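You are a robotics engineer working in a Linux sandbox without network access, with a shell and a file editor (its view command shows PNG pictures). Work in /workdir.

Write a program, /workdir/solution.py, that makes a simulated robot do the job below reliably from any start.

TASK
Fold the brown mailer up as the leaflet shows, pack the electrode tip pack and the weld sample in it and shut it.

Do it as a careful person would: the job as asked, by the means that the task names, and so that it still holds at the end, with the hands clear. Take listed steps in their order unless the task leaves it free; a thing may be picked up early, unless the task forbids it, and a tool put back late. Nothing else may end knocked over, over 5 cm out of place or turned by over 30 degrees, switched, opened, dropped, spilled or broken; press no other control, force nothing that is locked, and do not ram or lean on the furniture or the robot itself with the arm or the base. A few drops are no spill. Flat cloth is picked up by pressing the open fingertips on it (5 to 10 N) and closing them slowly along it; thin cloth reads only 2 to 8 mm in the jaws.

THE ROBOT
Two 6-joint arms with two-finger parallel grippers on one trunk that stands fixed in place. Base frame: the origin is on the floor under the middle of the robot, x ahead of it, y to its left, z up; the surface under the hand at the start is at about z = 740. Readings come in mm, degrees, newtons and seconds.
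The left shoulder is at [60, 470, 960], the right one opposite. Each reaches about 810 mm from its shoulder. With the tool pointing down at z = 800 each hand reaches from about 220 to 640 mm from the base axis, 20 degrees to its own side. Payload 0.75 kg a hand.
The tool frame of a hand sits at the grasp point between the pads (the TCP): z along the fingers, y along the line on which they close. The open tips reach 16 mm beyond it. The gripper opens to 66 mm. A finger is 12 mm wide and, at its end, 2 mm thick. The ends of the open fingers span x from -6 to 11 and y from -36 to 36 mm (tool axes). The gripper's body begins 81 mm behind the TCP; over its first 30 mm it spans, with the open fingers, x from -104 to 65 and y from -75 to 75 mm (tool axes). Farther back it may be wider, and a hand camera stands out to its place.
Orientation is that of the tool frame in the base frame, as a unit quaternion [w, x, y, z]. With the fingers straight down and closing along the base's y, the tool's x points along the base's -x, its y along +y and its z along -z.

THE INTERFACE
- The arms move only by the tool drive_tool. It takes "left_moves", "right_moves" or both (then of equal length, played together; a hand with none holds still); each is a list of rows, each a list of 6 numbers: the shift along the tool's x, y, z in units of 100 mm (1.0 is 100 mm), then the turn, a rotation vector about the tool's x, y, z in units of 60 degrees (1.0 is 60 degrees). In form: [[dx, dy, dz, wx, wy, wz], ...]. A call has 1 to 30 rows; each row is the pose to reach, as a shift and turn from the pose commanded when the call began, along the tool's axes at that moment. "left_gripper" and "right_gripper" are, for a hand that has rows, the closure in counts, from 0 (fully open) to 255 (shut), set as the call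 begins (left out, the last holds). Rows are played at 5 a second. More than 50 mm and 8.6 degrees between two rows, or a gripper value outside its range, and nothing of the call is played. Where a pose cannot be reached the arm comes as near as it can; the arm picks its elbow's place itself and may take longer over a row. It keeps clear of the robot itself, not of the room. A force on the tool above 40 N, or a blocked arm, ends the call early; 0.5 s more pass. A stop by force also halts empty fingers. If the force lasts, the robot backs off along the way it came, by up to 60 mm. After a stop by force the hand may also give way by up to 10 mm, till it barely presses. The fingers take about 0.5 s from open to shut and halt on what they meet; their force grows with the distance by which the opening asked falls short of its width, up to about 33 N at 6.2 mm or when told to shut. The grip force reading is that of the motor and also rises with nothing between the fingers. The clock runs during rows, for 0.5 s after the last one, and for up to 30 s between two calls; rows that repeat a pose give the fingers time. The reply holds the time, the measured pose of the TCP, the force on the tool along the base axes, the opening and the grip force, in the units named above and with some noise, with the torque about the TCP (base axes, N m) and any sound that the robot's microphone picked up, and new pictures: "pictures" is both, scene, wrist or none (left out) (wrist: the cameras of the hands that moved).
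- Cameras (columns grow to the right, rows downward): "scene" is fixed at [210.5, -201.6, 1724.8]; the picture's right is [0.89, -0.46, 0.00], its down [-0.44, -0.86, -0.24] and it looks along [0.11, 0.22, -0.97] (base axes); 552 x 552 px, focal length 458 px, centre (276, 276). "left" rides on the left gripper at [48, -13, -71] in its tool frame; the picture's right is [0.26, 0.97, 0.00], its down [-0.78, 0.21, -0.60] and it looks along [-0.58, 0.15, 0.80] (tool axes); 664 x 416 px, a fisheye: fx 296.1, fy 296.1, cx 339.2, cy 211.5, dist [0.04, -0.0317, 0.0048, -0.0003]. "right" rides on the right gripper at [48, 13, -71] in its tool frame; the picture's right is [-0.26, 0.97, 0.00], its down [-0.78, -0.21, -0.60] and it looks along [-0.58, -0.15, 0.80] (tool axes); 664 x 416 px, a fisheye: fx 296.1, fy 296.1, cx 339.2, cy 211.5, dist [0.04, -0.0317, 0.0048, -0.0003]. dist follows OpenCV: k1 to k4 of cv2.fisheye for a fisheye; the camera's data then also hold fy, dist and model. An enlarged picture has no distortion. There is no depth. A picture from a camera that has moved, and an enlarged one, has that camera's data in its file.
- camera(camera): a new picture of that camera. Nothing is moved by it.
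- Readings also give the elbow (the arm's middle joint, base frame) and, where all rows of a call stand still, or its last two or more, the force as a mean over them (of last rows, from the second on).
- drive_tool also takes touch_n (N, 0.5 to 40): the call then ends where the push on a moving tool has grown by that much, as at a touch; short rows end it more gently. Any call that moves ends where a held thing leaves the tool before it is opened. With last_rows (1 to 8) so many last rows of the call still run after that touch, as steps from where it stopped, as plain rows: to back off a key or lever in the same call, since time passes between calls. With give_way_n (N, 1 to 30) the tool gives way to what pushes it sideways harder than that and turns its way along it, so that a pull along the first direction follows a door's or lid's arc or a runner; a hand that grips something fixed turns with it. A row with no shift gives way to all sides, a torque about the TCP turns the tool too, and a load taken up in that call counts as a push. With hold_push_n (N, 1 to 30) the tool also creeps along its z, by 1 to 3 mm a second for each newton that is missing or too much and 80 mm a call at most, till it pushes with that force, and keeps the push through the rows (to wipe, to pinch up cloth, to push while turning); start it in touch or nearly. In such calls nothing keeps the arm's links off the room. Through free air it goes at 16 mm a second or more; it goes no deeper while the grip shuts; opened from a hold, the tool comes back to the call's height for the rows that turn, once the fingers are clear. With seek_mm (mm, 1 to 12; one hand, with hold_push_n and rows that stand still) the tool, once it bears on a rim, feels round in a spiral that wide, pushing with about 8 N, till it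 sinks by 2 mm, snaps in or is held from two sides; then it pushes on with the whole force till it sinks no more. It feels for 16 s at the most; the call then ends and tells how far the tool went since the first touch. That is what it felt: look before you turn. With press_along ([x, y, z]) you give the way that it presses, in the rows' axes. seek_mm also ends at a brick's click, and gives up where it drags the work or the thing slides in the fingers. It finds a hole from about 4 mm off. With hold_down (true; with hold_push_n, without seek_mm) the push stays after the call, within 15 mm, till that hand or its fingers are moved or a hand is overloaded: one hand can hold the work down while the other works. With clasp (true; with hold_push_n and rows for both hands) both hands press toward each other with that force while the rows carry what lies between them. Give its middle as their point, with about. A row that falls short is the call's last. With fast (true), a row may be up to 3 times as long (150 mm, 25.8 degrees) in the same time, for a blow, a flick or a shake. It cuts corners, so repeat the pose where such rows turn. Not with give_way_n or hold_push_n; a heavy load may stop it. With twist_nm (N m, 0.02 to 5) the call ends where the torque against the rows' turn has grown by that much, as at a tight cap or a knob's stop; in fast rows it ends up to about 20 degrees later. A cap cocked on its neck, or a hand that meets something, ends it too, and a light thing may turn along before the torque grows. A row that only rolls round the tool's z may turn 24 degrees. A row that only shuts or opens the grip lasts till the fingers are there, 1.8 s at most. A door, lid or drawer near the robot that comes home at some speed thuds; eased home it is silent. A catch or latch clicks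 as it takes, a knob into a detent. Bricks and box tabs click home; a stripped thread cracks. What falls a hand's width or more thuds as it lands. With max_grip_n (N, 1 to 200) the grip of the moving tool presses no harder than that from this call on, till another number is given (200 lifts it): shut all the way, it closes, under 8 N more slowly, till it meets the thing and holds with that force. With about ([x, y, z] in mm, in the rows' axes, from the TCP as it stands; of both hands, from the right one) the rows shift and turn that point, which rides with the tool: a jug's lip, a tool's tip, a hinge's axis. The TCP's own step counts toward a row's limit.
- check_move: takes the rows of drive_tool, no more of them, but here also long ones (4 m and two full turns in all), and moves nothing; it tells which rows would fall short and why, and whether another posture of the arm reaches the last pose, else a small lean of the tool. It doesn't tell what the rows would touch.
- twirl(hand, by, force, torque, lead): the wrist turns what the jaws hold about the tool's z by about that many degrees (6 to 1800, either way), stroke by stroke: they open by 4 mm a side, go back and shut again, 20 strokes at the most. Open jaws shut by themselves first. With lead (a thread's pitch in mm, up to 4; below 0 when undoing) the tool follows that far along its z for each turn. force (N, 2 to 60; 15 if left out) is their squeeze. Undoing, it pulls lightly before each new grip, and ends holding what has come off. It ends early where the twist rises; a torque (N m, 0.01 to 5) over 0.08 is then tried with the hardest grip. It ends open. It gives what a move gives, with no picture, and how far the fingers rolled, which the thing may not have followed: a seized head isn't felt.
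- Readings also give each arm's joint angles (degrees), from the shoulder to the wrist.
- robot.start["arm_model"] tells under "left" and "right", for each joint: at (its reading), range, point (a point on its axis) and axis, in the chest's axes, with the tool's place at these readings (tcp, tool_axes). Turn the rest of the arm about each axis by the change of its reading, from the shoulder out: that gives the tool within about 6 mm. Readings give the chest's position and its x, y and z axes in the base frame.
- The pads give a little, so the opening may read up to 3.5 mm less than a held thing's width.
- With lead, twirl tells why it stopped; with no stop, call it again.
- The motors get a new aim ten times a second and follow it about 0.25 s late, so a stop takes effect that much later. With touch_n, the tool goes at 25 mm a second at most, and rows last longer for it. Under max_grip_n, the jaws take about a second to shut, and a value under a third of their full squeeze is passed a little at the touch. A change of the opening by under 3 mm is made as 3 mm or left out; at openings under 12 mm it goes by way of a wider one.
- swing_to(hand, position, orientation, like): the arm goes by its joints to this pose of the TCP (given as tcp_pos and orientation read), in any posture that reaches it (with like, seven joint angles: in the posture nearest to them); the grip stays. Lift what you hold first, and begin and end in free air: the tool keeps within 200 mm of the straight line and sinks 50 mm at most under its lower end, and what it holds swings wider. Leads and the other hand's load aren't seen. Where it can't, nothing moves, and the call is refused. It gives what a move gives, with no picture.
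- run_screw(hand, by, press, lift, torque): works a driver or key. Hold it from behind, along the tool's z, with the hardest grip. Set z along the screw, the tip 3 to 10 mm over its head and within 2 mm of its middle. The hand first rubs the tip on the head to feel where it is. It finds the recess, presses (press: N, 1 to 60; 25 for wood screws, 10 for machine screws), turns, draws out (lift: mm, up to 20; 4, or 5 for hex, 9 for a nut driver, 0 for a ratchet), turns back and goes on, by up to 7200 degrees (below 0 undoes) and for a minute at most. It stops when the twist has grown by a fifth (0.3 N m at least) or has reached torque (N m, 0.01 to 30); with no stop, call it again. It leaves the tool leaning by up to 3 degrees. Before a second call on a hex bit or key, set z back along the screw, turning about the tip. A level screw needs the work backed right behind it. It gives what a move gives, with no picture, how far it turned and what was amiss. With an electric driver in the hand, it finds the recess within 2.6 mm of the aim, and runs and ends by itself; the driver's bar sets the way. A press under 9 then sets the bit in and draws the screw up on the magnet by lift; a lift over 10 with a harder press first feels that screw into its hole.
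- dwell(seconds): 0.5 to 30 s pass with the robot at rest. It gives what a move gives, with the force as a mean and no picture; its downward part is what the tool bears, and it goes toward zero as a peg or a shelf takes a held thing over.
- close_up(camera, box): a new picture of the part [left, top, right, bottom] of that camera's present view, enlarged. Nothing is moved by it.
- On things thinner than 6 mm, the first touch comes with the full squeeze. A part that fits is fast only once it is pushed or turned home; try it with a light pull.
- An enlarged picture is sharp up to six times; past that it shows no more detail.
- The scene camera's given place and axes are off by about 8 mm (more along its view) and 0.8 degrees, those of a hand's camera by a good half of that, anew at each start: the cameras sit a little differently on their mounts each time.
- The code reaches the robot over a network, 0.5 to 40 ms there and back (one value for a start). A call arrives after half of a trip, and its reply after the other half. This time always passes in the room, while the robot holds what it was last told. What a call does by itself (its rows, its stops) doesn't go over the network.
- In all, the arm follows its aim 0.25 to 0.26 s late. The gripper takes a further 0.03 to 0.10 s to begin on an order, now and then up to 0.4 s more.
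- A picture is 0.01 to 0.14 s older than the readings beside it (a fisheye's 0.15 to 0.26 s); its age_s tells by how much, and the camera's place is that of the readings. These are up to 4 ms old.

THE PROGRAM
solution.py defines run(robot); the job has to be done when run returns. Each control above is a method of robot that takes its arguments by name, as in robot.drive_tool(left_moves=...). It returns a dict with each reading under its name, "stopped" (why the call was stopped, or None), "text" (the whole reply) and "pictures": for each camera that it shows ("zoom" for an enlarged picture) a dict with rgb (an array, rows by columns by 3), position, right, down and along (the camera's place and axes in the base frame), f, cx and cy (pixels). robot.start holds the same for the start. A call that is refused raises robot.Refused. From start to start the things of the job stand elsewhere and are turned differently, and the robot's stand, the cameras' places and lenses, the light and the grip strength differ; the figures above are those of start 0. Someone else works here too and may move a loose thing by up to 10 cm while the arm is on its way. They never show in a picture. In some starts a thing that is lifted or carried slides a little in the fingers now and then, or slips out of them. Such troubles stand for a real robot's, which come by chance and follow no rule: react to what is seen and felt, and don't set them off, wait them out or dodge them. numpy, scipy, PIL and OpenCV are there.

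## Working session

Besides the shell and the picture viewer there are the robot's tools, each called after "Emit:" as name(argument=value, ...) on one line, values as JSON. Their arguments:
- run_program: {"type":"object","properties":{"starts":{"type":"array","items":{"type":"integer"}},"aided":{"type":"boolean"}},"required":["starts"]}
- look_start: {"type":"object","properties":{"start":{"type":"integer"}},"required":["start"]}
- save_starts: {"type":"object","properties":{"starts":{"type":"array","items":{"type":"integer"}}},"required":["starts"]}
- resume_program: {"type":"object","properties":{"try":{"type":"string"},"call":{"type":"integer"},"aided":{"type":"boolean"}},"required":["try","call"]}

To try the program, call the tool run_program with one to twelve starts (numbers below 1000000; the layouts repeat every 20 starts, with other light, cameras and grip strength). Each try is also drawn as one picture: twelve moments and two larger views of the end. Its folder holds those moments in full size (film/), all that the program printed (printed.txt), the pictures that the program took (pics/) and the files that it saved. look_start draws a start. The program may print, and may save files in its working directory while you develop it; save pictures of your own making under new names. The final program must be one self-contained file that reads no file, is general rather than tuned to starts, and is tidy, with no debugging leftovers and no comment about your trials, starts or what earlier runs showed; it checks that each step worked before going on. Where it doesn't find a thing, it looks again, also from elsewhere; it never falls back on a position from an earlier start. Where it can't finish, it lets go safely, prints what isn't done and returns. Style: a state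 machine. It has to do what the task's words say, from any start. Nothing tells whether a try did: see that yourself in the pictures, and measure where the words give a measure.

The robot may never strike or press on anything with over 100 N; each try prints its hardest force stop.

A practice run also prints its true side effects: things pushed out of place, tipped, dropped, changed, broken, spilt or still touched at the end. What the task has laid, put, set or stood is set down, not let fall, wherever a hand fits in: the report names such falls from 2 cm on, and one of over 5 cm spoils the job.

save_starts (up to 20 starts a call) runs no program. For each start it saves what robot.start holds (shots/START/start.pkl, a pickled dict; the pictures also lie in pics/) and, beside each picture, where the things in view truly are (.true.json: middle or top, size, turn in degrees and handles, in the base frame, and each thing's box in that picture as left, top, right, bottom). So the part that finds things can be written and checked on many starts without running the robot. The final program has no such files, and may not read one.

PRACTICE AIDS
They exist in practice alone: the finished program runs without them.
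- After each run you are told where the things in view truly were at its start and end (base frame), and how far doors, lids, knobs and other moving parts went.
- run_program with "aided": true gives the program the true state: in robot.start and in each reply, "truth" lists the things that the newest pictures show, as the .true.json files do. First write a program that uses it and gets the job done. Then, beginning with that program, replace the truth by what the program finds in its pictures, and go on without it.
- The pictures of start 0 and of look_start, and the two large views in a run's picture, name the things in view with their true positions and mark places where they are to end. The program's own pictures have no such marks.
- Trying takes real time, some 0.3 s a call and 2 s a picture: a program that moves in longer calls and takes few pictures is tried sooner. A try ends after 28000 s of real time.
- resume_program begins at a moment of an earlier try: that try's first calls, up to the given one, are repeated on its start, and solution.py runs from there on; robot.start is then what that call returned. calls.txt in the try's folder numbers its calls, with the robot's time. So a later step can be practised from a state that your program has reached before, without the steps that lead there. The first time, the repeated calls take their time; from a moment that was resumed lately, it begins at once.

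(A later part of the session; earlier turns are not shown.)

View /workdir/view/a.png

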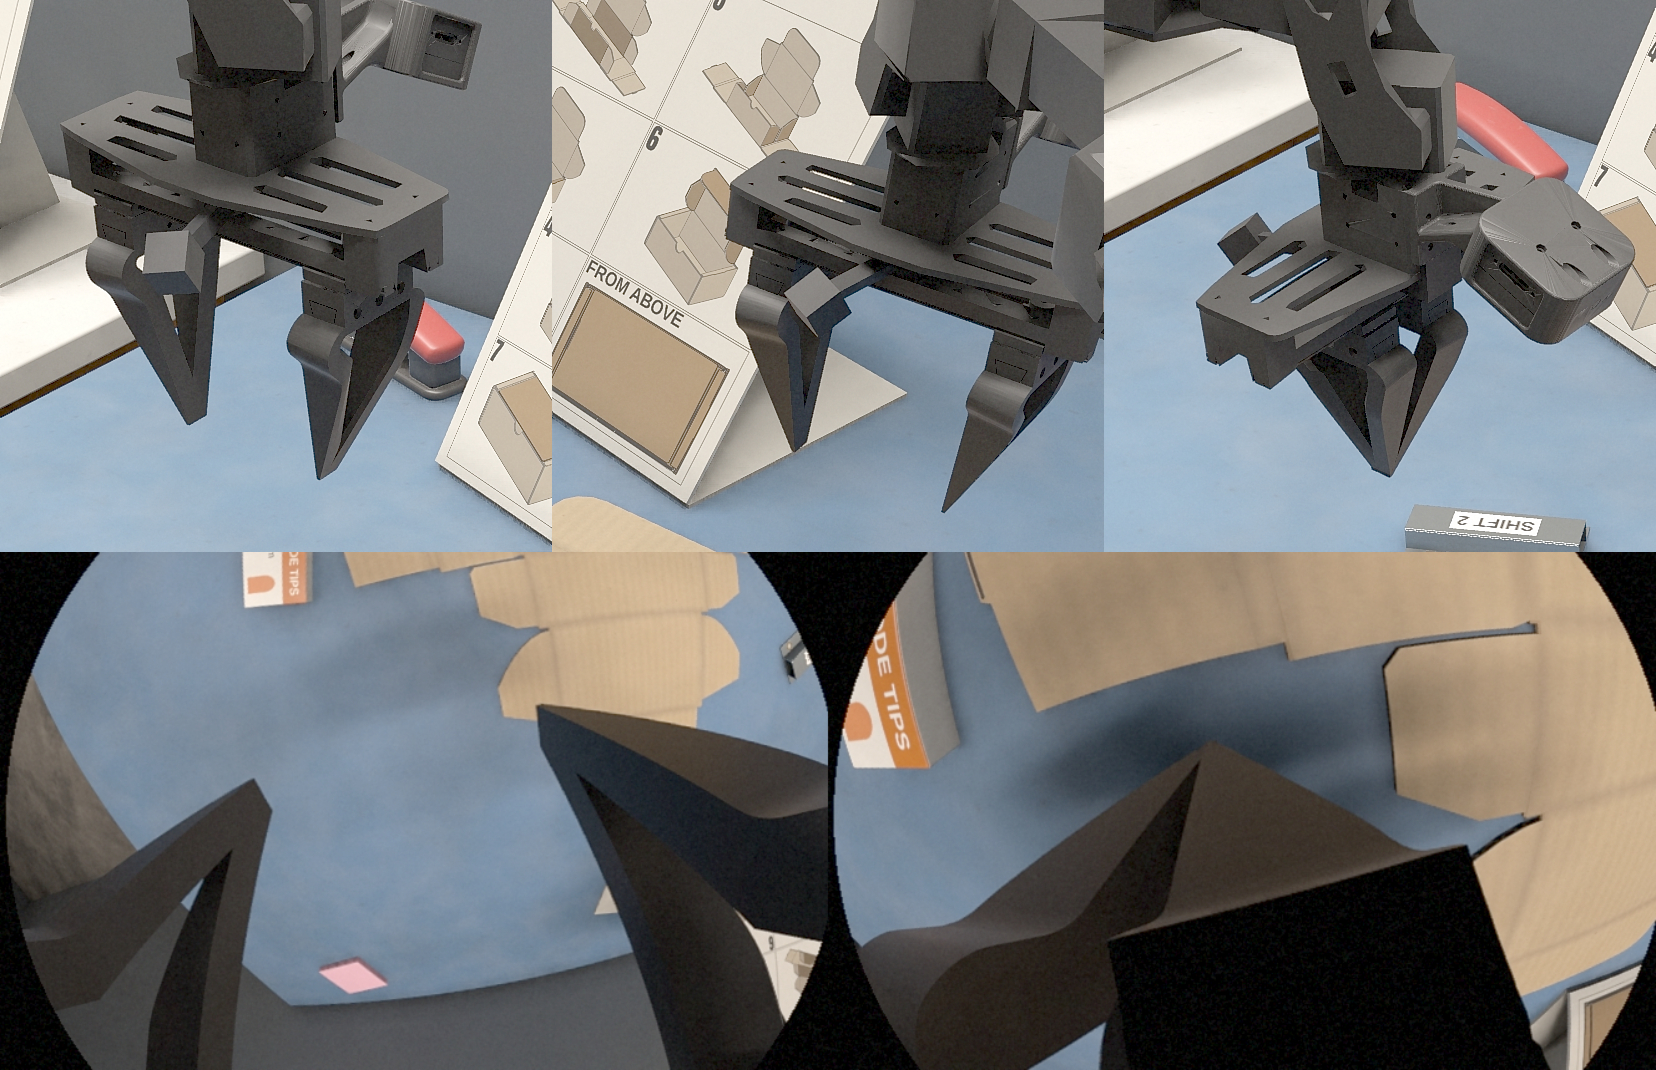

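View /workdir/runs/003_start1/film.png

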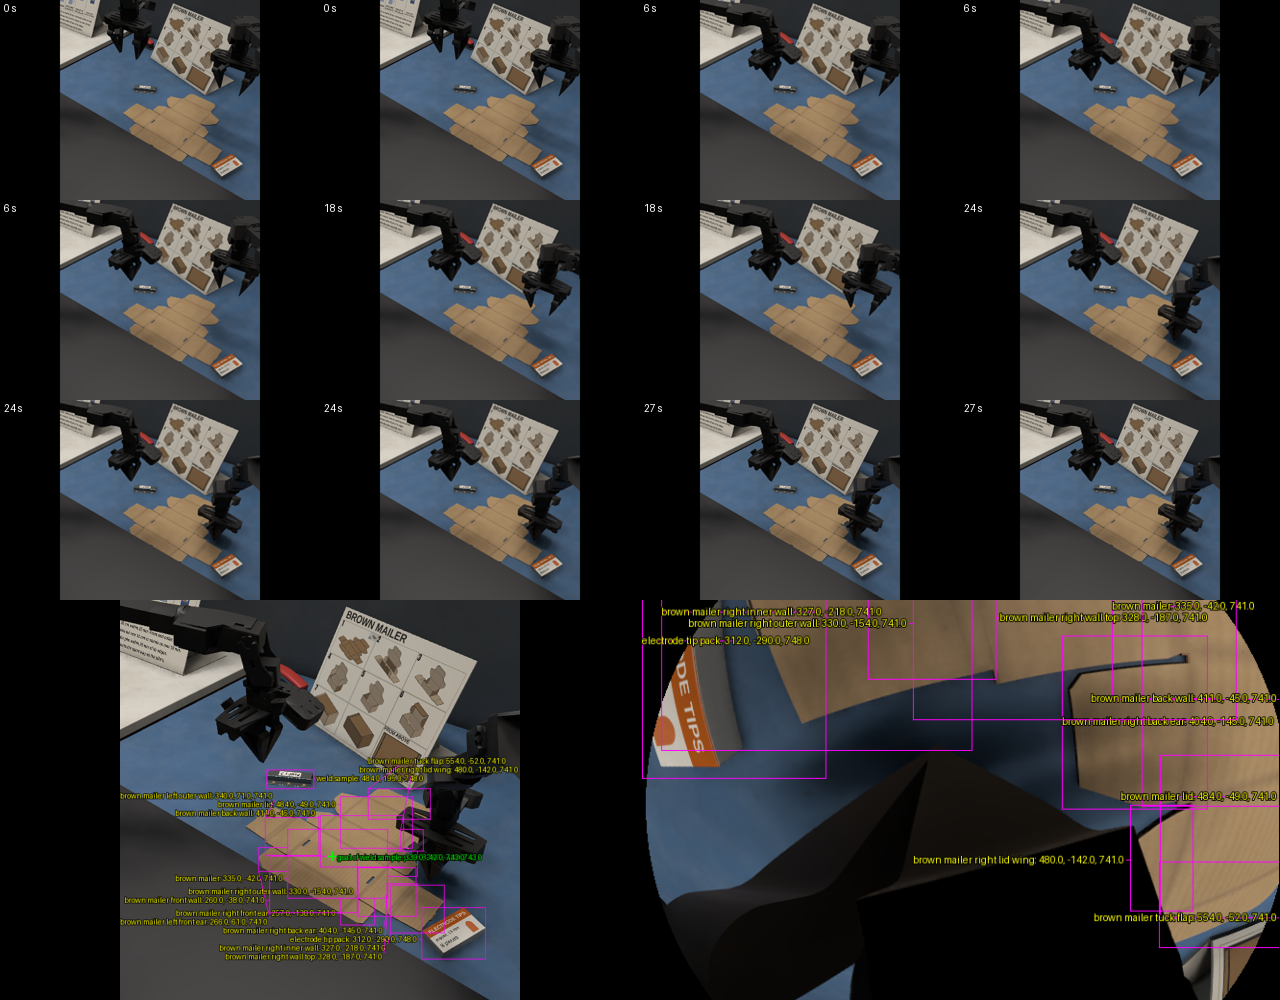

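```bash
mkdir -p /workdir/dev; cd /workdir/dev; cat > geo.py <<'E'
import numpy as np
from scipy.spatial.transform import Rotation as Rot

def unit(v):
    v = np.asarray(v, float)
    return v / np.linalg.norm(v)

def rot(axis, deg):
    x, y, z = unit(axis)
    K = np.array([[0, -z, y], [z, 0, -x], [-y, x, 0]])
    a = np.radians(deg)
    return np.eye(3) + np.sin(a) * K + (1 - np.cos(a)) * K @ K

def pose(R=None, p=(0, 0, 0)):
    T = np.eye(4)
    if R is not None:
        T[:3, :3] = R
    T[:3, 3] = p
    return T

def inv(T):
    return pose(T[:3, :3].T, -T[:3, :3].T @ T[:3, 3])

def apply(T, P):
    return np.asarray(P, float) @ T[:3, :3].T + T[:3, 3]

def turn_about(point, axis, deg):
    R = rot(axis, deg)
    return pose(R, np.asarray(point, float) - R @ point)

def rotvec(R):
    return Rot.from_matrix(R).as_rotvec(degrees=True)

def from_rotvec(v):
    return Rot.from_rotvec(v, degrees=True).as_matrix()

def blend(A, B, s):
    return pose(A[:3, :3] @ from_rotvec(s * rotvec(A[:3, :3].T @ B[:3, :3])), A[:3, 3] + s * (B[:3, 3] - A[:3, 3]))

def gap(A, B):
    return np.linalg.norm(A[:3, 3] - B[:3, 3]), np.linalg.norm(rotvec(A[:3, :3].T @ B[:3, :3]))

def aim(z, y):
    z = unit(z)
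    y = unit(np.asarray(y, float) - z * np.dot(y, z))
    return np.column_stack([np.cross(y, z), y, z])

def read_pose(r, side):
    return pose(Rot.from_quat(r[side + '_orientation'], scalar_first=True).as_matrix(), r[side + '_tcp_pos'])

class Kin:
    USED = [0, 1, 3, 4, 5, 6]
    def __init__(self, start, side):
        m = start['arm_model'][side]
        chest = pose(np.array(start['chest axes']).T, start['chest position'])
        self.at = np.array(m['at'])[self.USED]
        self.range = np.array(m['range'])[self.USED]
        self.point = apply(chest, np.array(m['point'])[self.USED])
        self.axis = np.array([unit(a) for a in np.array(m['axis'])[self.USED]]) @ chest[:3, :3].T
        self.home = chest @ pose(Rot.from_matrix(np.array(m['tool_axes']).T).as_matrix(), m['tcp'])
    def fk(self, q, full=False):
        T = np.eye(4)
        pts, axs = [], []
        for p, a, d in zip(self.point, self.axis, np.asarray(q) - self.at):
            pts.append(T[:3, :3] @ p + T[:3, 3])
            axs.append(T[:3, :3] @ a)
            T = T @ turn_about(p, a, d)
        T = T @ self.home
        return (T, np.array(pts), np.array(axs)) if full else T
    def jac(self, q):
        T, pts, axs = self.fk(q, True)
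        return T, np.vstack([np.radians(np.cross(axs, T[:3, 3] - pts)).T, axs.T])
    def ik(self, T, q):
        q = np.array(q, float)
        W = np.array([1, 1, 1, 3, 3, 3.])
        for _ in range(60):
            C, J = self.jac(q)
            e = np.r_[T[:3, 3] - C[:3, 3], rotvec(T[:3, :3] @ C[:3, :3].T)] * W
            if np.linalg.norm(e) < 0.02:
                break
            J = J * W[:, None]
            d = np.linalg.solve(J.T @ J + 1e-3 * np.eye(6), J.T @ e)
            q = np.clip(q + d * min(1, 20 / np.abs(d).max()), self.range[:, 0], self.range[:, 1])
        return q, np.linalg.norm(e)
E
cat > raw.py <<'E'
from geo import *
import pickle
class Rig:
    def __init__(s, robot):
        s.robot=robot; s.r=robot.start; s.kin={h:Kin(robot.start,h) for h in ('left','right')}
        s.cmd={h:read_pose(s.r,h) for h in s.kin}; s.log=[]
    def q(s,h): return np.array(s.r[h+'_joint angles'])[Kin.USED]
    def note(s,tag=''):
        s.log.append(dict(tag=tag,cmd={h:s.cmd[h].copy() for h in s.cmd},r=s.r))
    def swing(s,h,T):
        s.r=s.robot.swing_to(hand=h,position=list(T[:3,3]),orientation=list(Rot.from_matrix(T[:3,:3]).as_quat(scalar_first=True)))
        s.cmd[h]=T.copy(); s.note('swing')
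    def go(s,tg,step=30,ang=7,hold=0,**kw):
        n=1
        for h,T in tg.items():
            d,a=gap(s.cmd[h],T); n=max(n,int(np.ceil(d/step)),int(np.ceil(a/ang)))
        A={}
        for h,T in tg.items():
            rows=[]
            for i in list(range(1,n+1))+[n]*hold:
                D=inv(s.cmd[h])@blend(s.cmd[h],T,i/n)
                rows.append([float(x) for x in np.r_[D[:3,3]/100,rotvec(D[:3,:3])/60]])
            A[h+'_moves']=rows
        s.r=s.robot.drive_tool(**A,**kw)
        for h,T in tg.items(): s.cmd[h]=T.copy()
        s.note('go'); return s.r
    def dwell(s,t):
        s.r=s.robot.dwell(seconds=t); s.note('dwell')
    def save(s): pickle.dump(s.log,open('log.pkl','wb'))
E
cat > ../solution.py <<'E'
import sys; sys.path.insert(0,'/workdir/dev')
from raw import *
def run(robot):
    g=Rig(robot)
    D=aim([0,0,-1],[0,1,0])
    g.swing('left',pose(D,[330,420,980])); g.swing('right',pose(D,[330,-420,980]))
    robot.camera(camera='scene')
    robot.close_up(camera='scene',box=[190,145,435,390])
    for x in (190,270,350):
        for y in (145,215,275):
            robot.close_up(camera='scene',box=[x,y,x+92,y+92])
    rng=np.random.default_rng(0)
    S={'left':1,'right':-1}
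    base={h:pose(aim([0.1,-.4*k,-1],[0,1,0]),[380,k*150,850]) for h,k in S.items()}
    g.go(base)
    for i in range(40):
        amp=[30,10,4,20][i%4]
        tg={}
        for h in S:
            T=g.cmd[h].copy() if i%4 else base[h].copy()
            T[:3,3]+=rng.normal(size=3)*amp*[1,.6,.5]
            T[:3,:3]=from_rotvec(rng.normal(size=3)*amp/5*(i%3==0))@T[:3,:3]
            tg[h]=T
        g.go(tg,step=[10,30][i%2])
        if i%5==0: g.dwell(1); g.dwell(3)
    g.save()
E
```

```text
(no output)
```

Emit:
run_program(starts=[7])

```text
start 7: the program ran to its end; ended at 90 s after 70 calls; force stops 0; side effects: none; picture: runs/004_start7/film.png
truly, at the start (base frame, mm): brown mailer middle [368.0, -54.0, 741.0], turned -72.0 degrees; electrode tip pack middle [318.0, -338.0, 748.0], turned 52.0 degrees; brown mailer inside top [372.0, -53.0, 743.0], turned -72.0 degrees; weld sample middle [415.0, 208.0, 748.0], turned -59.0 degrees; brown mailer left back ear middle [407.0, 64.0, 741.0], turned to 0.0 degrees (shut 90.0, open 0.0); brown mailer right outer wall middle [403.0, -161.0, 741.0], turned to -0.0 degrees (shut 90.0, open 0.0); brown mailer right wall top middle [413.0, -192.0, 741.0], turned to -0.0 degrees (shut 90.0, open 0.0); brown mailer right front ear middle [329.0, -172.0, 741.0], turned to -0.0 degrees (shut 90.0, open 0.0); brown mailer left inner wall middle [313.0, 114.0, 741.0], turned to -0.0 degrees (shut 90.0, open 0.0); brown mailer left wall top middle [323.0, 84.0, 741.0], turned to -0.0 degrees (shut 90.0, open 0.0); brown mailer right inner wall middle [423.0, -221.0, 741.0], turned to -0.0 degrees (shut 90.0, open 0.0); brown mailer left outer wall middle [333.0, 53.0, 741.0], turned to -0.0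 degrees (shut 90.0, open 0.0); brown mailer left lid wing middle [480.0, 81.0, 741.0], turned to 0.0 degrees (shut 90.0, open 0.0); brown mailer right back ear middle [469.0, -126.0, 741.0], turned to 0.0 degrees (shut 90.0, open 0.0); brown mailer front wall middle [296.0, -77.0, 741.0], turned to 0.0 degrees (shut 90.0, open 0.0); brown mailer back wall middle [440.0, -30.0, 741.0], turned to -0.0 degrees (shut 90.0, open 0.0)
truly, at the end (base frame, mm): brown mailer middle [368.0, -54.0, 741.0], turned -72.0 degrees; electrode tip pack middle [318.0, -338.0, 748.0], turned 52.0 degrees; brown mailer inside top [372.0, -53.0, 743.0], turned -72.0 degrees; weld sample middle [415.0, 208.0, 748.0], turned -59.0 degrees; brown mailer right outer wall middle [403.0, -161.0, 741.0], turned to -0.0 degrees (shut 90.0, open 0.0); brown mailer right front ear middle [329.0, -172.0, 741.0], turned to -0.0 degrees (shut 90.0, open 0.0); brown mailer right wall top middle [413.0, -192.0, 741.0], turned to -0.0 degrees (shut 90.0, open 0.0); brown mailer left back ear middle [407.0, 64.0, 741.0], turned to 0.0 degrees (shut 90.0, open 0.0); brown mailer left inner wall middle [313.0, 114.0, 741.0], turned to -0.0 degrees (shut 90.0, open 0.0); brown mailer left lid wing middle [480.0, 81.0, 741.0], turned to 0.0 degrees (shut 90.0, open 0.0); brown mailer left wall top middle [323.0, 84.0, 741.0], turned to -0.0 degrees (shut 90.0, open 0.0); brown mailer right back ear middle [469.0, -126.0, 741.0], turned to 0.0 degrees (shut 90.0, open 0.0); brown mailer right inner wall middle [423.0, -221.0, 741.0], turned to -0.0 degrees (shut 90.0, open 0.0); brown mailer front wall middle [296.0, -77.0, 741.0], turned to 0.0 degrees (shut 90.0, open 0.0); brown mailer left outer wall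 middle [333.0, 53.0, 741.0], turned to -0.0 degrees (shut 90.0, open 0.0); brown mailer back wall middle [440.0, -30.0, 741.0], turned to -0.0 degrees (shut 90.0, open 0.0)
truly, parts that move: brown mailer left back ear turns from 90 (shut) to 0 (open) degrees: 0 at the start, 0 to 0 on the way, 0 at the end; brown mailer right outer wall turns from 90 (shut) to 0 (open) degrees: -0 at the start, -0 to -0 on the way, -0 at the end; brown mailer right wall top turns from 90 (shut) to 0 (open) degrees: -0 at the start, -0 to -0 on the way, -0 at the end; brown mailer right front ear turns from 90 (shut) to 0 (open) degrees: -0 at the start, -0 to -0 on the way, -0 at the end; brown mailer left inner wall turns from 90 (shut) to 0 (open) degrees: -0 at the start, -0 to -0 on the way, -0 at the end; brown mailer left wall top turns from 90 (shut) to 0 (open) degrees: -0 at the start, -0 to -0 on the way, -0 at the end; brown mailer right inner wall turns from 90 (shut) to 0 (open) degrees: -0 at the start, -0 to -0 on the way, -0 at the end; brown mailer left outer wall turns from 90 (shut) to 0 (open) degrees: -0 at the start, -0 to -0 on the way, -0 at the end
```

```bash
cd /workdir/dev; ls ../runs/004_start7/pics | head -40; cat > an1.py <<'E'
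from geo import *
import pickle,sys
np.set_printoptions(precision=2,suppress=True,linewidth=200)
st=pickle.load(open('../shots/7/start.pkl','rb'))
L=pickle.load(open('../runs/004_start7/log.pkl','rb'))
for h in ['left']:
    k=Kin(st,h); prev=None
    for e in L:
        r=e['r']; q=np.array(r[h+'_joint angles'])[Kin.USED]
        qc,err=k.ik(e['cmd'][h],q); qm,_=k.ik(read_pose(r,h),q)
        if prev is None: prev=qc
        print(e['tag'][:2],'dq',qc-prev,'err',qm-qc,'pos',read_pose(r,h)[:3,3]-e['cmd'][h][:3,3],'%.1f'%gap(k.fk(q),read_pose(r,h))[0])
        prev=qc
E
python3 an1.py
```

```text
000_left.json
000_left.png
000_right.json
000_right.png
000_scene.json
000_scene.png
003_scene.json
003_scene.png
004_zoom.json
004_zoom.png
005_zoom.json
005_zoom.png
006_zoom.json
006_zoom.png
007_zoom.json
007_zoom.png
008_zoom.json
008_zoom.png
009_zoom.json
009_zoom.png
010_zoom.json
010_zoom.png
011_zoom.json
011_zoom.png
012_zoom.json
012_zoom.png
013_zoom.json
013_zoom.png
sw dq [0. 0. 0. 0. 0. 0.] err [ 0.11  1.69 -0.34 -0.02  0.4   0.12] pos [ 0.7 -0.6 -6.4] 0.6
sw dq [-0.  0.  0. -0. -0.  0.] err [ 0.06  1.56 -0.11 -0.02  0.3   0.07] pos [-0.1 -0.2 -6.9] 0.8
go dq [ 28.75  33.06 -10.74  23.41 -38.34  10.27] err [-0.23 -0.02  1.23 -0.32 -0.01  0.15] pos [-4.7  6.9 -6.3] 0.1
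go dq [ 1.49 -1.61  0.45 -5.46 -2.42  6.9 ] err [-0.26  1.74  0.44  0.37  0.36 -0.53] pos [ -4.67   5.38 -16.21] 0.7
dw dq [ 0.  0. -0. -0.  0.  0.] err [-0.19  1.69  0.43  0.21  0.3  -0.35] pos [ -4.57   5.08 -15.81] 0.6
dw dq [-0. -0. -0. -0.  0.  0.] err [-0.23  1.67  0.26  0.35  0.43 -0.46] pos [ -3.97   4.48 -14.81] 0.3
go dq [ 2.51 -1.68  4.25 -0.18 -3.05  2.06] err [-0.46  2.43 -0.45  0.3   0.56 -0.63] pos [ -0.72   4.09 -16.78] 0.5
go dq [-0.41  0.55 -0.52  0.27  0.06 -0.62] err [-0.03  1.69  0.22  0.02  0.55 -0.1 ] pos [ -5.04   4.27 -14.59] 0.5
go dq [  6.75  -2.19   0.95 -24.11   0.52  30.21] err [-0.39  2.14  0.1   0.75 -0.17 -0.61] pos [ -1.56   4.32 -16.63] 0.6
go dq [-17.54   8.86 -13.05  29.85  10.84 -44.52] err [ 0.1   0.24  0.71 -0.16 -0.07 -0.12] pos [-4.35  2.23 -5.76] 0.4
go dq [ 1.13 -0.9  -0.49 -0.95  0.9   2.12] err [-0.2   1.13  0.73  0.23 -0.15 -0.36] pos [ -4.08   4.25 -12.86] 0.3
dw dq [ 0.  0. -0. -0.  0.  0.] err [-0.17  1.15  0.57  0.16 -0.04 -0.24] pos [ -3.78   3.75 -12.36] 0.2
dw dq [-0.  0. -0. -0.  0.  0.] err [-0.11  1.18  0.3   0.01  0.08 -0.14] pos [ -2.98   2.95 -11.36] 0.1
go dq [-0.29 -0.18 -0.17  0.99 -0.63 -0.32] err [ 0.13  1.31  0.35 -0.29  0.61  0.25] pos [ -6.2    2.73 -13.4 ] 0.4
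go dq [ 1.09 -4.57  6.15  0.39 -1.81  0.29] err [-0.22  2.49 -0.28  0.1   0.21 -0.39] pos [ -1.65   2.66 -18.31] 0.5
go dq [ 5.99  5.68  0.65  0.22 -6.64  3.21] err [-0.25  0.07 -0.01  0.06  0.26 -0.22] pos [ 0.47  1.64 -0.68] 0.9
go dq [ 2.1  -2.28  4.7   0.09 -3.02  1.65] err [-0.24  2.22 -0.23  0.18  0.35 -0.52] pos [ -2.73   4.02 -16.17] 0.9
go dq [-0.54  0.12 -0.25  0.15  0.28 -0.61] err [ 0.17  2.04  0.14  0.03 -0.05 -0.07] pos [ -5.28   3.   -16.32] 0.6
dw dq [ 0. -0. -0. -0.  0.  0.] err [ 0.14  2.01  0.14  0.02 -0.02 -0.07] pos [ -5.18   3.1  -16.12] 0.6
dw dq [ 0.  0. -0. -0.  0.  0.] err [ 0.23  1.89  0.14 -0.37  0.02  0.23] pos [ -5.28   3.1  -15.42] 0.2
go dq [-2.53 -0.64  1.16  1.46  0.32 -3.72] err [ 0.2   2.23 -0.16 -0.34 -0.2   0.12] pos [ -3.65   2.03 -16.29] 0.4
go dq [ 2.48  2.09 -1.26 -6.12 -7.64 11.61] err [-0.1   0.19  0.82  0.19 -0.11 -0.06] pos [-3.78  4.26 -5.48] 0.5
go dq [-0.22  1.16 -0.5   0.75 -0.56 -0.99] err [ 0.1   0.11  1.1   0.18 -0.13 -0.22] pos [-6.19  4.3  -6.15] 0.5
go dq [-0.88  0.19 -0.92  0.14  0.91 -0.83] err [ 0.15  0.36  0.77  0.03 -0.36  0.06] pos [-4.48  2.69 -6.38] 0.4
go dq [ 2.48 -0.68  0.25 -4.7  -2.5   8.08] err [-0.24  1.03  0.48  0.77  0.26 -0.62] pos [ -4.09   4.91 -11.11] 0.6
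dw dq [ 0.  0. -0. -0.  0.  0.] err [-0.22  1.03  0.45  0.62  0.2  -0.6 ] pos [ -3.79   4.71 -10.91] 0.5
dw dq [-0. -0. -0.  0.  0. -0.] err [-0.18  0.99  0.44  0.66  0.08 -0.6 ] pos [ -3.59   4.21 -10.41] 0.7
go dq [ -6.37   0.49  -7.85   7.11  17.18 -16.51] err [ 0.17  0.67  1.06  0.   -0.54  0.02] pos [ -5.8    3.31 -10.55] 0.5
go dq [-0.34  1.14 -2.18 -0.4   1.06  0.25] err [ 0.04  0.23  0.83  0.38 -0.11 -0.45] pos [-4.77  2.27 -5.87] 0.3
go dq [ 0.81  0.88 -1.83 -3.68  2.02  2.06] err [-0.27  0.34  0.67  0.21 -0.15 -0.39] pos [-2.14  4.02 -6.03] 0.3
go dq [ 2.04  0.76  0.31 -0.27 -1.55  1.9 ] err [-0.2   0.16  0.34  0.15  0.18 -0.29] pos [-1.49  2.77 -3.13] 0.5
go dq [-2.44 -3.36  0.71  2.66  1.75 -1.98] err [ 0.17  2.55 -0.14 -0.25 -0.14 -0.05] pos [ -3.41   1.62 -20.72] 0.3
dw dq [-0.  0. -0. -0.  0.  0.] err [ 0.12  2.53 -0.19 -0.2   0.03 -0.1 ] pos [ -3.51   1.82 -20.42] 0.8
dw dq [-0.  0. -0.  0.  0. -0.] err [ 0.12  2.38 -0.09 -0.24  0.07  0.05] pos [ -3.81   2.12 -19.72] 0.6
go dq [ 0.72  1.25 -3.39 -4.21  1.3   3.94] err [-0.21  1.15  1.09  0.45 -0.31 -0.38] pos [ -5.17   5.25 -15.24] 0.3
go dq [-0.19 -0.06  0.38  0.18 -0.25 -0.37] err [0.03 1.2  0.49 0.13 0.06 0.07] pos [ -4.55   2.71 -12.92] 0.8
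go dq [ 0.87  2.24 -0.95  0.11 -1.45  0.47] err [-0.18 -0.    1.13  0.12  0.2  -0.4 ] pos [-5.14  5.44 -6.16] 0.6
go dq [ -2.15  -8.24  22.85  30.09 -11.14 -24.22] err [ 0.07  2.38 -0.63 -0.96  0.37  0.85] pos [ -2.79   1.72 -15.44] 0.6
go dq [-1.61  0.63 -1.87 -1.45  1.65  0.32] err [ 0.14  1.77  0.63 -0.25  0.01  0.41] pos [ -7.72   4.4  -16.23] 0.2
dw dq [-0. -0. -0.  0.  0. -0.] err [ 0.09  1.7   0.61 -0.14 -0.02  0.28] pos [ -7.12   4.3  -15.53] 0.3
dw dq [-0. -0. -0. -0.  0.  0.] err [ 0.06  1.61  0.44 -0.22  0.06  0.39] pos [ -6.12   3.8  -14.23] 0.4
go dq [-0.09  0.47 -1.38 -1.06  0.68  1.16] err [ 0.04  1.15  0.63 -0.25  0.1   0.22] pos [ -6.24   4.05 -11.89] 0.5
go dq [-2.26  2.08 -4.05  0.75  3.42 -2.56] err [ 0.23 -0.05  0.58 -1.15  0.06  1.23] pos [-4.69  2.62 -3.68] 0.6
go dq [  8.63  -1.19  -8.02 -25.53   3.93  25.56] err [-0.13  1.24  0.83 -0.28 -0.16  0.55] pos [ -4.01   5.81 -14.54] 0.8
go dq [-1.89  2.46 -2.33  0.77  0.44 -2.37] err [ 0.26 -0.02  1.19 -0.06 -0.41  0.03] pos [-5.92  2.67 -5.89] 0.8
go dq [-0.08 -1.51  2.24  0.72 -1.11 -1.73] err [ 0.17  1.49 -0.28 -0.28  0.38  0.4 ] pos [ -2.72   0.58 -11.29] 0.4
dw dq [-0. -0.  0.  0. -0. -0.] err [ 0.18  1.48  0.16 -0.21 -0.21  0.1 ] pos [ -3.12   1.38 -12.99] 0.2
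dw dq [ 0. -0.  0.  0. -0. -0.] err [ 0.15  1.45  0.25 -0.12 -0.16  0.11] pos [ -3.52   1.78 -13.19] 0.4
go dq [-3.06  1.48  0.08  1.87 -0.47 -4.66] err [ 0.44  0.01  0.17 -0.5  -0.14  0.52] pos [-2.5  -1.23 -1.24] 0.6
go dq [ 7.12 -3.37  9.51  0.43 -7.4   5.73] err [-0.1   2.28 -0.08 -0.14 -0.07  0.05] pos [ -2.62   3.87 -17.07] 0.4
go dq [-0.14  1.88 -3.91 -3.79  1.36  4.24] err [-0.05  0.38  1.29  1.06 -0.44 -1.11] pos [-6.26  4.44 -8.59] 0.7
go dq [ 0.11 -0.21  0.34  0.02 -0.15  0.07] err [-0.15  0.58  0.77  0.61 -0.18 -0.68] pos [-3.82  3.96 -7.99] 0.5
go dq [ 1.27 -6.13  7.45  0.13 -1.56  0.83] err [-0.18  2.12 -0.16  0.48  0.26 -0.37] pos [ -2.63   2.85 -14.82] 0.6
dw dq [ 0.  0.  0.  0. -0. -0.] err [-0.2   1.96  0.16  0.58  0.12 -0.5 ] pos [ -3.53   3.85 -15.02] 0.3
dw dq [ 0.  0. -0. -0.  0.  0.] err [-0.19  1.87  0.27  0.59  0.1  -0.5 ] pos [ -3.93   4.15 -14.82] 0.3
go dq [ -1.84   5.13  -8.36 -21.98  -0.75  20.56] err [0.26 0.05 0.72 0.21 0.17 0.35] pos [-5.63  1.8  -4.49] 1.0
go dq [-1.88  0.77 -0.65  1.4  -0.14 -2.96] err [ 0.38  0.03  0.68 -0.5   0.24  0.78] pos [-5.44  1.7  -4.09] 0.3
go dq [ 0.02 -0.64  1.13 -0.01 -0.49  0.03] err [ 0.15  0.78 -0.42 -0.17  0.5   0.31] pos [-0.97 -0.42 -4.72] 0.5
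go dq [ 1.27  2.19  3.64 -2.64 -8.57 10.05] err [-0.16  0.1  -0.2   0.82  0.5  -0.75] pos [-0.12  0.62 -0.56] 0.4
```

```bash
cd /workdir/dev; cat > an2.py <<'E'
from geo import *
import json,glob,collections
np.set_printoptions(precision=2,suppress=True,linewidth=200)
D=collections.defaultdict(lambda: collections.defaultdict(list))
for i in range(20):
    T={}
    for c in ['scene','left','right']:
        for t in json.load(open(f'../shots/{i}/pics/000_{c}.true.json'))['things']: T.setdefault(t['name'],t)
    m=T['brown mailer']; c=np.array(m['centre']); yaw=m['yaw']
    # refine yaw using far panels
    num=0;den=0
    for n,t in T.items():
        for key,ang in (('inner wall',0),('wall top',0),('lid',90),('tuck flap',90)):
            if n.endswith(key):
                a=ang+(180 if 'left' in n else 0); v=np.array(t['centre'])-c; w=v@v
                num+=w*((np.degrees(np.arctan2(v[1],v[0]))-a-yaw+180)%360-180); den+=w
    if den: yaw+=num/den
    M=inv(pose(rot([0,0,1],yaw),[c[0],c[1],740]))
    for n,t in T.items():
        if 'mailer' not in n: continue
        for k in('centre','pivot','top'):
            if k in t: D[n][k].append(apply(M,t[k]))
        if 'handles' in t: D[n]['h'].append(apply(M,t['handles'][0]))
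for n in sorted(D): print(n[13:],{k:(np.mean(v,0),len(v)) for k,v in D[n].items()})
E
python3 an2.py | sed 's/array//g'
cat > an3.py <<'E'
from geo import *
import json,cv2
def load(p):
    c=json.load(open(p+'.json')); c['rgb']=cv2.imread(p+'.png'); return c
M=pose(rot([0,0,1],-72),[368,-54,742])
s=4
xs=np.arange(-225,225,1/s); ys=np.arange(265,-125,-1/s)
X,Y=np.meshgrid(xs,ys); P=apply(M,np.c_[X.ravel(),Y.ravel(),0*X.ravel()])
out=np.zeros(X.shape+(3,),np.uint8)
for i in range(4,14):
    c=load(f'../runs/004_start7/pics/{i:03d}_zoom')
    Q=(P-c['position'])@np.array([c['right'],c['down'],c['along']]).T
    u=(c['f']*Q[:,0]/Q[:,2]+c['cx']-.5).reshape(X.shape).astype('f4'); v=(c['f']*Q[:,1]/Q[:,2]+c['cy']-.5).reshape(X.shape).astype('f4')
    im=cv2.remap(c['rgb'],u,v,cv2.INTER_CUBIC); ok=(u>2)&(v>2)&(u<549)&(v<549)
    out[ok]=im[ok]
cv2.imwrite('../view/rect.png',out)
E
python3 an3.py
```

```text
 {'centre': (([-0.,  0.,  1.]), 20)}
back wall {'centre': (([ 0.04, 75.87,  1.  ]), 17), 'pivot': (([-0.1 , 46.64,  1.  ]), 17)}
front wall {'centre': (([ -0.01, -75.13,   1.  ]), 17), 'pivot': (([  0.01, -46.43,   1.  ]), 17)}
inside {'top': (([-0.09,  4.  ,  3.  ]), 20)}
left back ear {'centre': (([-100.01,   73.96,    1.  ]), 11), 'pivot': (([-79.72,  76.28,   1.  ]), 11), 'h': (([-114.32,   70.32,    1.  ]), 11)}
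left front ear {'centre': (([-99.81, -73.92,   1.  ]), 19), 'pivot': (([-79.75, -76.21,   1.  ]), 19), 'h': (([-114.38,  -70.21,    1.  ]), 19)}
left inner wall {'centre': (([-176.3,   -0.1,    1. ]), 14), 'pivot': (([-148.06,    0.18,    1.  ]), 14), 'h': (([-197.17,   -0.09,    1.  ]), 14)}
left lid wing {'centre': (([-92.81, 149.08,   1.  ]), 13), 'pivot': (([-71.94, 147.95,   1.  ]), 13), 'h': (([-113.06,  157.95,    1.  ]), 13)}
left outer wall {'centre': (([-112.33,    0.  ,    1.  ]), 18), 'pivot': (([-83.17,   0.12,   1.  ]), 18)}
left wall top {'centre': (([-144.82,    0.07,    1.  ]), 16), 'pivot': (([-141.25,    0.13,    1.  ]), 16)}
lid {'centre': (([  0.16, 149.51,   1.  ]), 16), 'pivot': (([  0.1 , 104.52,   1.  ]), 16)}
right back ear {'centre': (([99.96, 73.92,  1.  ]), 15), 'pivot': (([79.89, 76.3 ,  1.  ]), 15), 'h': (([114.45,  70.23,   1.  ]), 15)}
right front ear {'centre': (([100.02, -73.77,   1.  ]), 17), 'pivot': (([ 79.98, -76.28,   1.  ]), 17), 'h': (([114.45, -70.06,   1.  ]), 17)}
right inner wall {'centre': (([176.42,   0.18,   1.  ]), 11), 'pivot': (([148.13,   0.12,   1.  ]), 11), 'h': (([197.2 ,  -0.01,   1.  ]), 11)}
right lid wing {'centre': (([ 92.9, 149.2,   1. ]), 15), 'pivot': (([ 72.03, 148.01,   1.  ]), 15), 'h': (([113.02, 158.  ,   1.  ]), 15)}
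right outer wall {'centre': (([112.62,   0.13,   1.  ]), 17), 'pivot': (([83.36,  0.11,  1.  ]), 17)}
right wall top {'centre': (([144.86,   0.01,   1.  ]), 14), 'pivot': (([141.39,   0.15,   1.  ]), 14)}
tuck flap {'centre': (([  0.04, 219.61,   1.  ]), 10), 'pivot': (([  0.03, 194.14,   1.  ]), 10), 'h': (([  0.02, 237.23,   1.  ]), 10)}
```

View /workdir/view/rect.png

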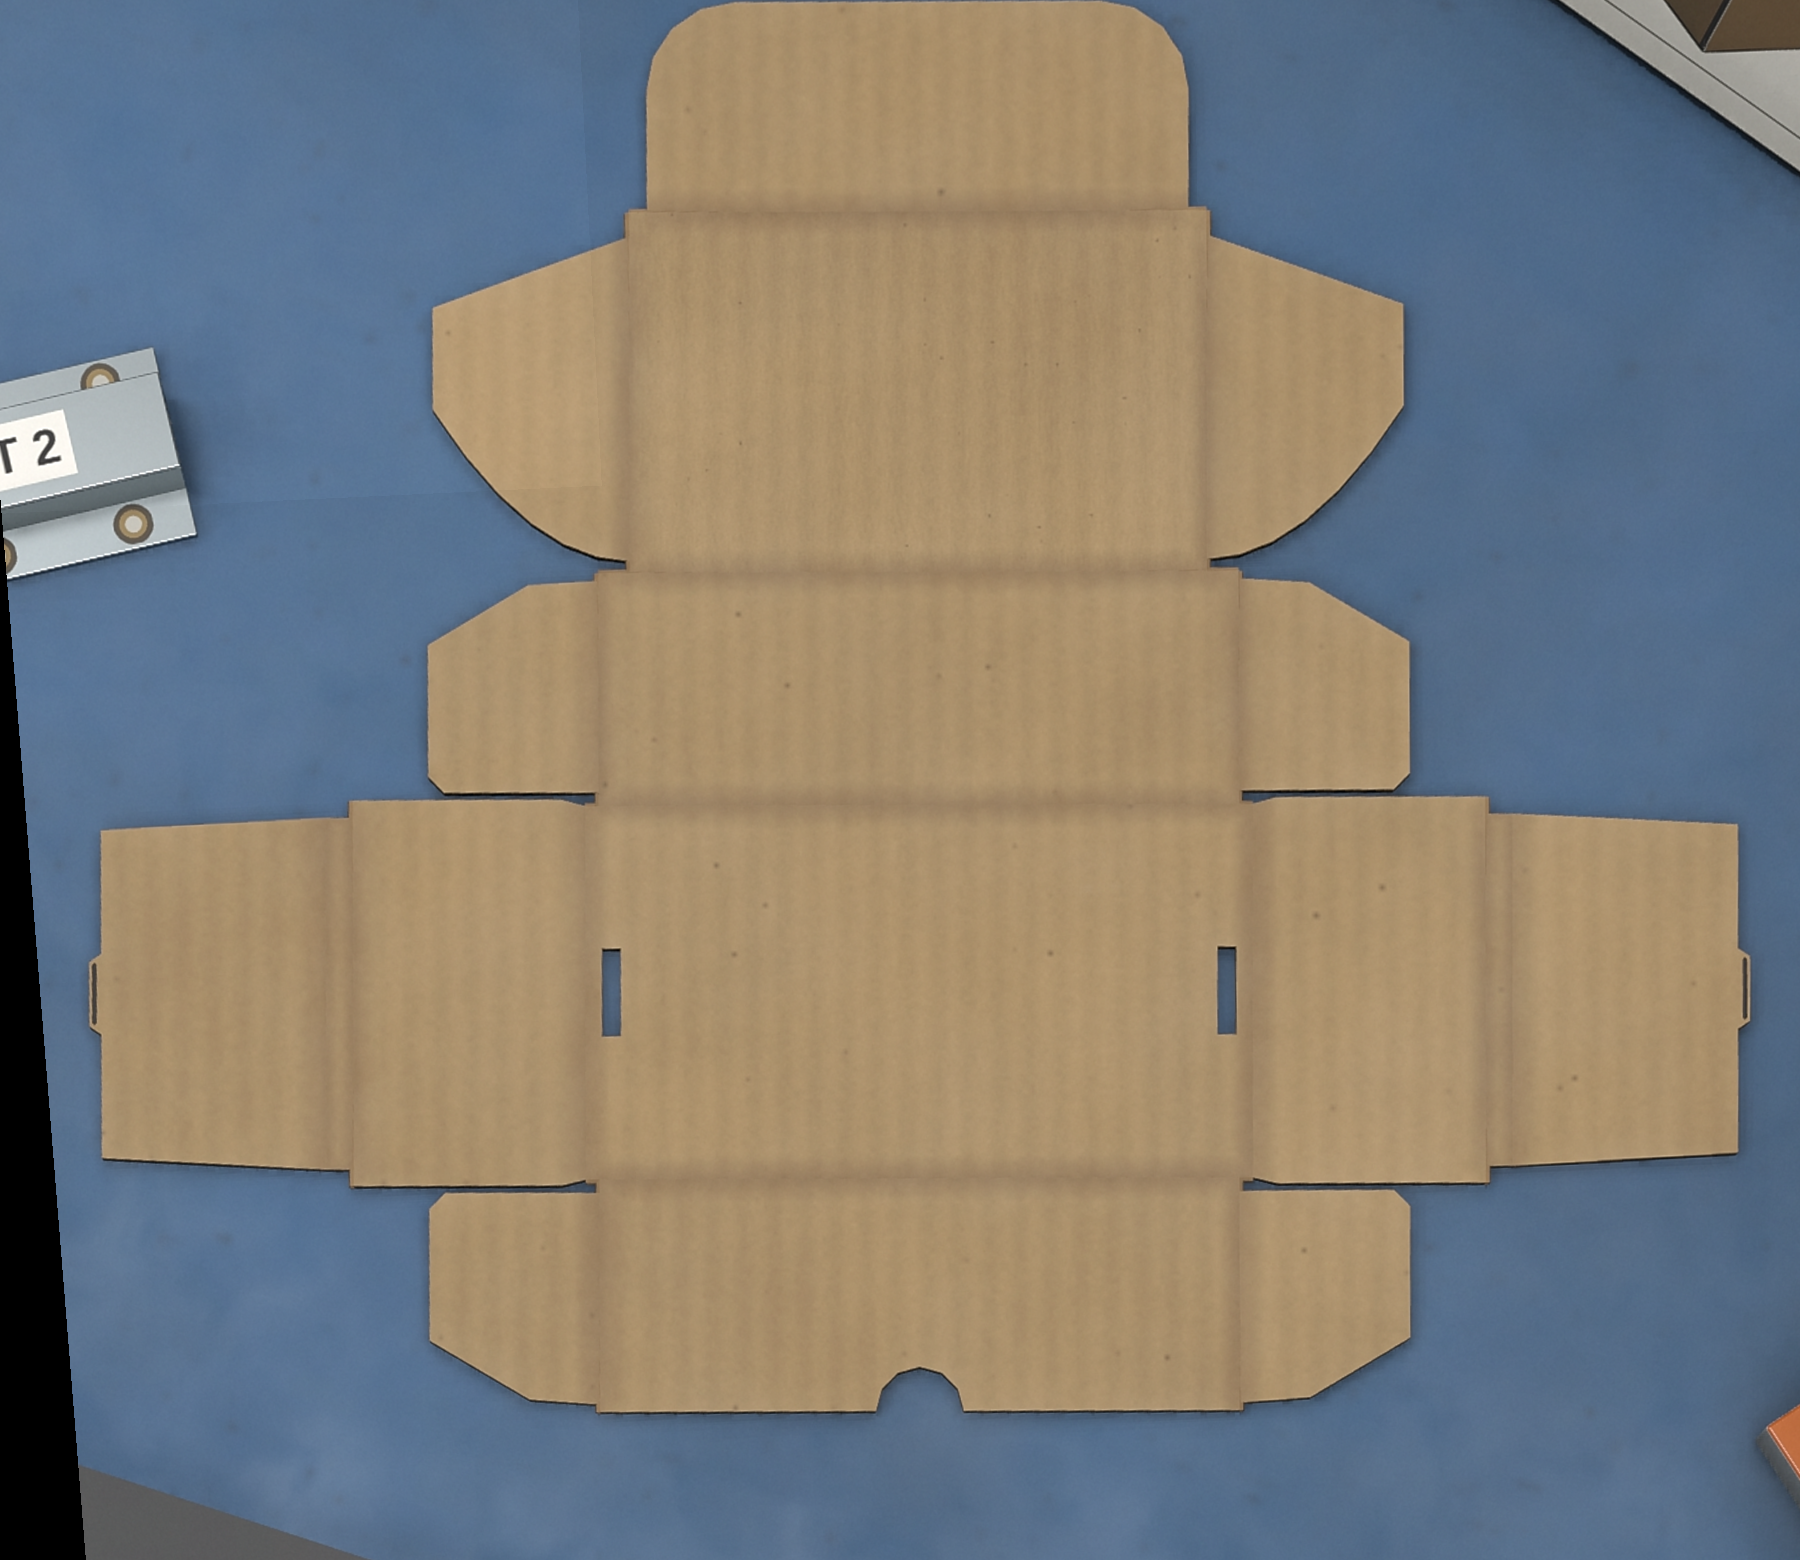

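```bash
cd /workdir/dev; cat > model.py <<'E'
from geo import *

CARD = 2.6
def _sym(half):
    return half + [(-x, y) for x, y in reversed(half) if x]
def _symy(half):
    return half + [(x, -y) for x, y in reversed(half)]
_EAR = [(80, 49.6), (118.6, 49.6), (122.6, 53.6), (122.6, 86.6), (97.6, 101.4), (80, 102.8)]
_WING = [(72, 107), (80.5, 108), (88.5, 111), (97, 116.3), (105, 123.6), (113, 133.4), (121.2, 145), (121.2, 170.2), (72, 187.2)]
# name: (parent, point on the crease, crease axis, outline in the flat blank)
PANELS = {
    'base': (None, (0, 0), (1, 0), _sym([(83.2, -46.5), (83.2, 46.5)])),
    'front': ('base', (0, -46.5), (-1, 0), _sym([(0, -93.3), (5.5, -94.8), (9.5, -98.8), (11, -104.3), (80.6, -104.3), (80.6, -46.5)])),
    'back': ('base', (0, 46.5), (1, 0), _sym([(80.6, 46.5), (80.6, 104.7)])),
    'lid': ('back', (0, 104.5), (1, 0), _sym([(73, 104.5), (73, 194.3)])),
    'tuck': ('lid', (0, 194.1), (1, 0), _sym([(67.8, 194.1), (67.8, 223.5), (66.2, 232), (61.5, 239), (54.2, 243.6), (45.8, 245.2)])),
}
for _tag, _s in (('R', 1), ('L', -1)):
    _m = lambda pts: [(_s * x, y) for x, y in pts]
    PANELS.update({
        'fear' + _tag: ('front', (_s * 79.9, 0), (0, -_s), _m([(x, -y) for x, y in _EAR])),
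        'bear' + _tag: ('back', (_s * 79.9, 0), (0, -_s), _m(_EAR)),
        'wing' + _tag: ('lid', (_s * 72, 0), (0, -_s), _m(_WING)),
        'outer' + _tag: ('base', (_s * 83.2, 0), (0, -_s), _m(_symy([(83.2, 46.6), (89, 47.9), (142.2, 47.9)]))),
        'top' + _tag: ('outer' + _tag, (_s * 141.3, 0), (0, -_s), _m(_symy([(141.3, 43.9), (148.1, 43.6)]))),
        'inner' + _tag: ('top' + _tag, (_s * 148.1, 0), (0, -_s), _m(_symy([(148.1, 43.6), (204.6, 40.8), (204.6, 9.6), (207.6, 8)]))),
    })

def panel_frames(angles):
    frames = {}
    for name, (parent, at, axis, _) in PANELS.items():
        frames[name] = np.eye(4) if parent is None else frames[parent] @ turn_about((*at, CARD / 2), (*axis, 0), angles.get(name, 0))
    return frames

class View:
    def __init__(self, pic):
        self.rgb = pic['rgb']
        self.T = pose(Rot.from_matrix(np.array([pic['right'], pic['down'], pic['along']]).T).as_matrix(), pic['position'])
        self.f = np.array([pic['f'], pic.get('fy', pic['f'])])
        self.c = np.array([pic['cx'], pic['cy']]) - 0.5
        self.k = pic.get('dist') if pic.get('model') == 'fisheye' else None
        self.radial = pic.get('dist') if self.k is None else None
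    def pixels(self, Q):
        if self.k is None:
            return Q[..., :2] / np.maximum(Q[..., 2:], 1e-3) * self.f + self.c
        r = np.hypot(Q[..., 0], Q[..., 1]) + 1e-9
        t = np.minimum(np.arctan2(r, Q[..., 2]), 1.6)
        k, t2 = self.k, t * t
        return Q[..., :2] * (t * (1 + t2 * (k[0] + t2 * (k[1] + t2 * (k[2] + t2 * k[3])))) / r)[..., None] * self.f + self.c
    def project(self, P, T=None):
        return self.pixels(apply(inv(self.T if T is None else T), P))
    def rays(self, uv):
        m = (np.asarray(uv, float) - self.c) / self.f
        if self.k is None:
            d = np.concatenate([m, np.ones_like(m[..., :1])], -1)
        else:
            rd = np.linalg.norm(m, axis=-1) + 1e-9
            t, k = rd.copy(), self.k
            for _ in range(8):
                t2 = t * t
                t = rd / (1 + t2 * (k[0] + t2 * (k[1] + t2 * (k[2] + t2 * k[3]))))
            d = np.concatenate([m * (np.sin(t) / rd)[..., None], np.cos(t)[..., None]], -1)
        return d @ self.T[:3, :3].T
    def on_plane(self, uv, z):
        d = self.rays(uv)
        return self.T[:3, 3] + d * ((z - self.T[2, 3]) / d[..., 2])[..., None]
E
cat > ../solution.py <<'E'
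import sys; sys.path.insert(0,'/workdir/dev')
from raw import *
def run(robot):
    g=Rig(robot)
    D=aim([0,0,-1],[0,1,0])
    home={'left':pose(D,[330,350,950]),'right':pose(D,[330,-350,950])}
    for h in home: g.swing(h,home[h])
    rng=np.random.default_rng(1)
    for h,k in (('left',1),('right',-1)):
        for i in range(14):
            for _ in range(100):
                tilt=rng.uniform(0,55); az=np.radians(rng.uniform(-30,120))
                z=np.array([np.sin(np.radians(tilt))*np.cos(az),-k*np.sin(np.radians(tilt))*np.sin(az),-np.cos(np.radians(tilt))])
                R=aim(z,[0,1,0])@rot([0,0,1],k*rng.uniform(-30,120))
                look=R@np.array([-.25,0,1])
                if look[2]>-.5: continue
                tgt=np.array([390,-54,740])+rng.normal(size=3)*[30,40,0]
                p=tgt+look/look[2]*rng.uniform(70,140)
                T=pose(R,p); q,e=g.kin[h].ik(T,g.q(h))
                if e<.1 and p[0]-200*z[0]>280: break
            try: g.go({h:T},step=45,ang=8,hold=1,pictures='wrist')
            except robot.Refused as ex: print(ex)
            if g.r['stopped']: print(i,g.r['stopped'])
        g.go({h:home[h]},step=45,ang=8)
    # finger silhouettes
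    for y,grip in (([1,0,0],0),([1,0,0],255),([0,0,1],255)):
        g.go({'left':pose(aim([0,-1,0],y),[400,0,950])},step=45,ang=8,hold=2,left_gripper=grip)
        robot.close_up(camera='scene',box=[130,120,300,290])
    g.save()
E
```

```text
(no output)
```

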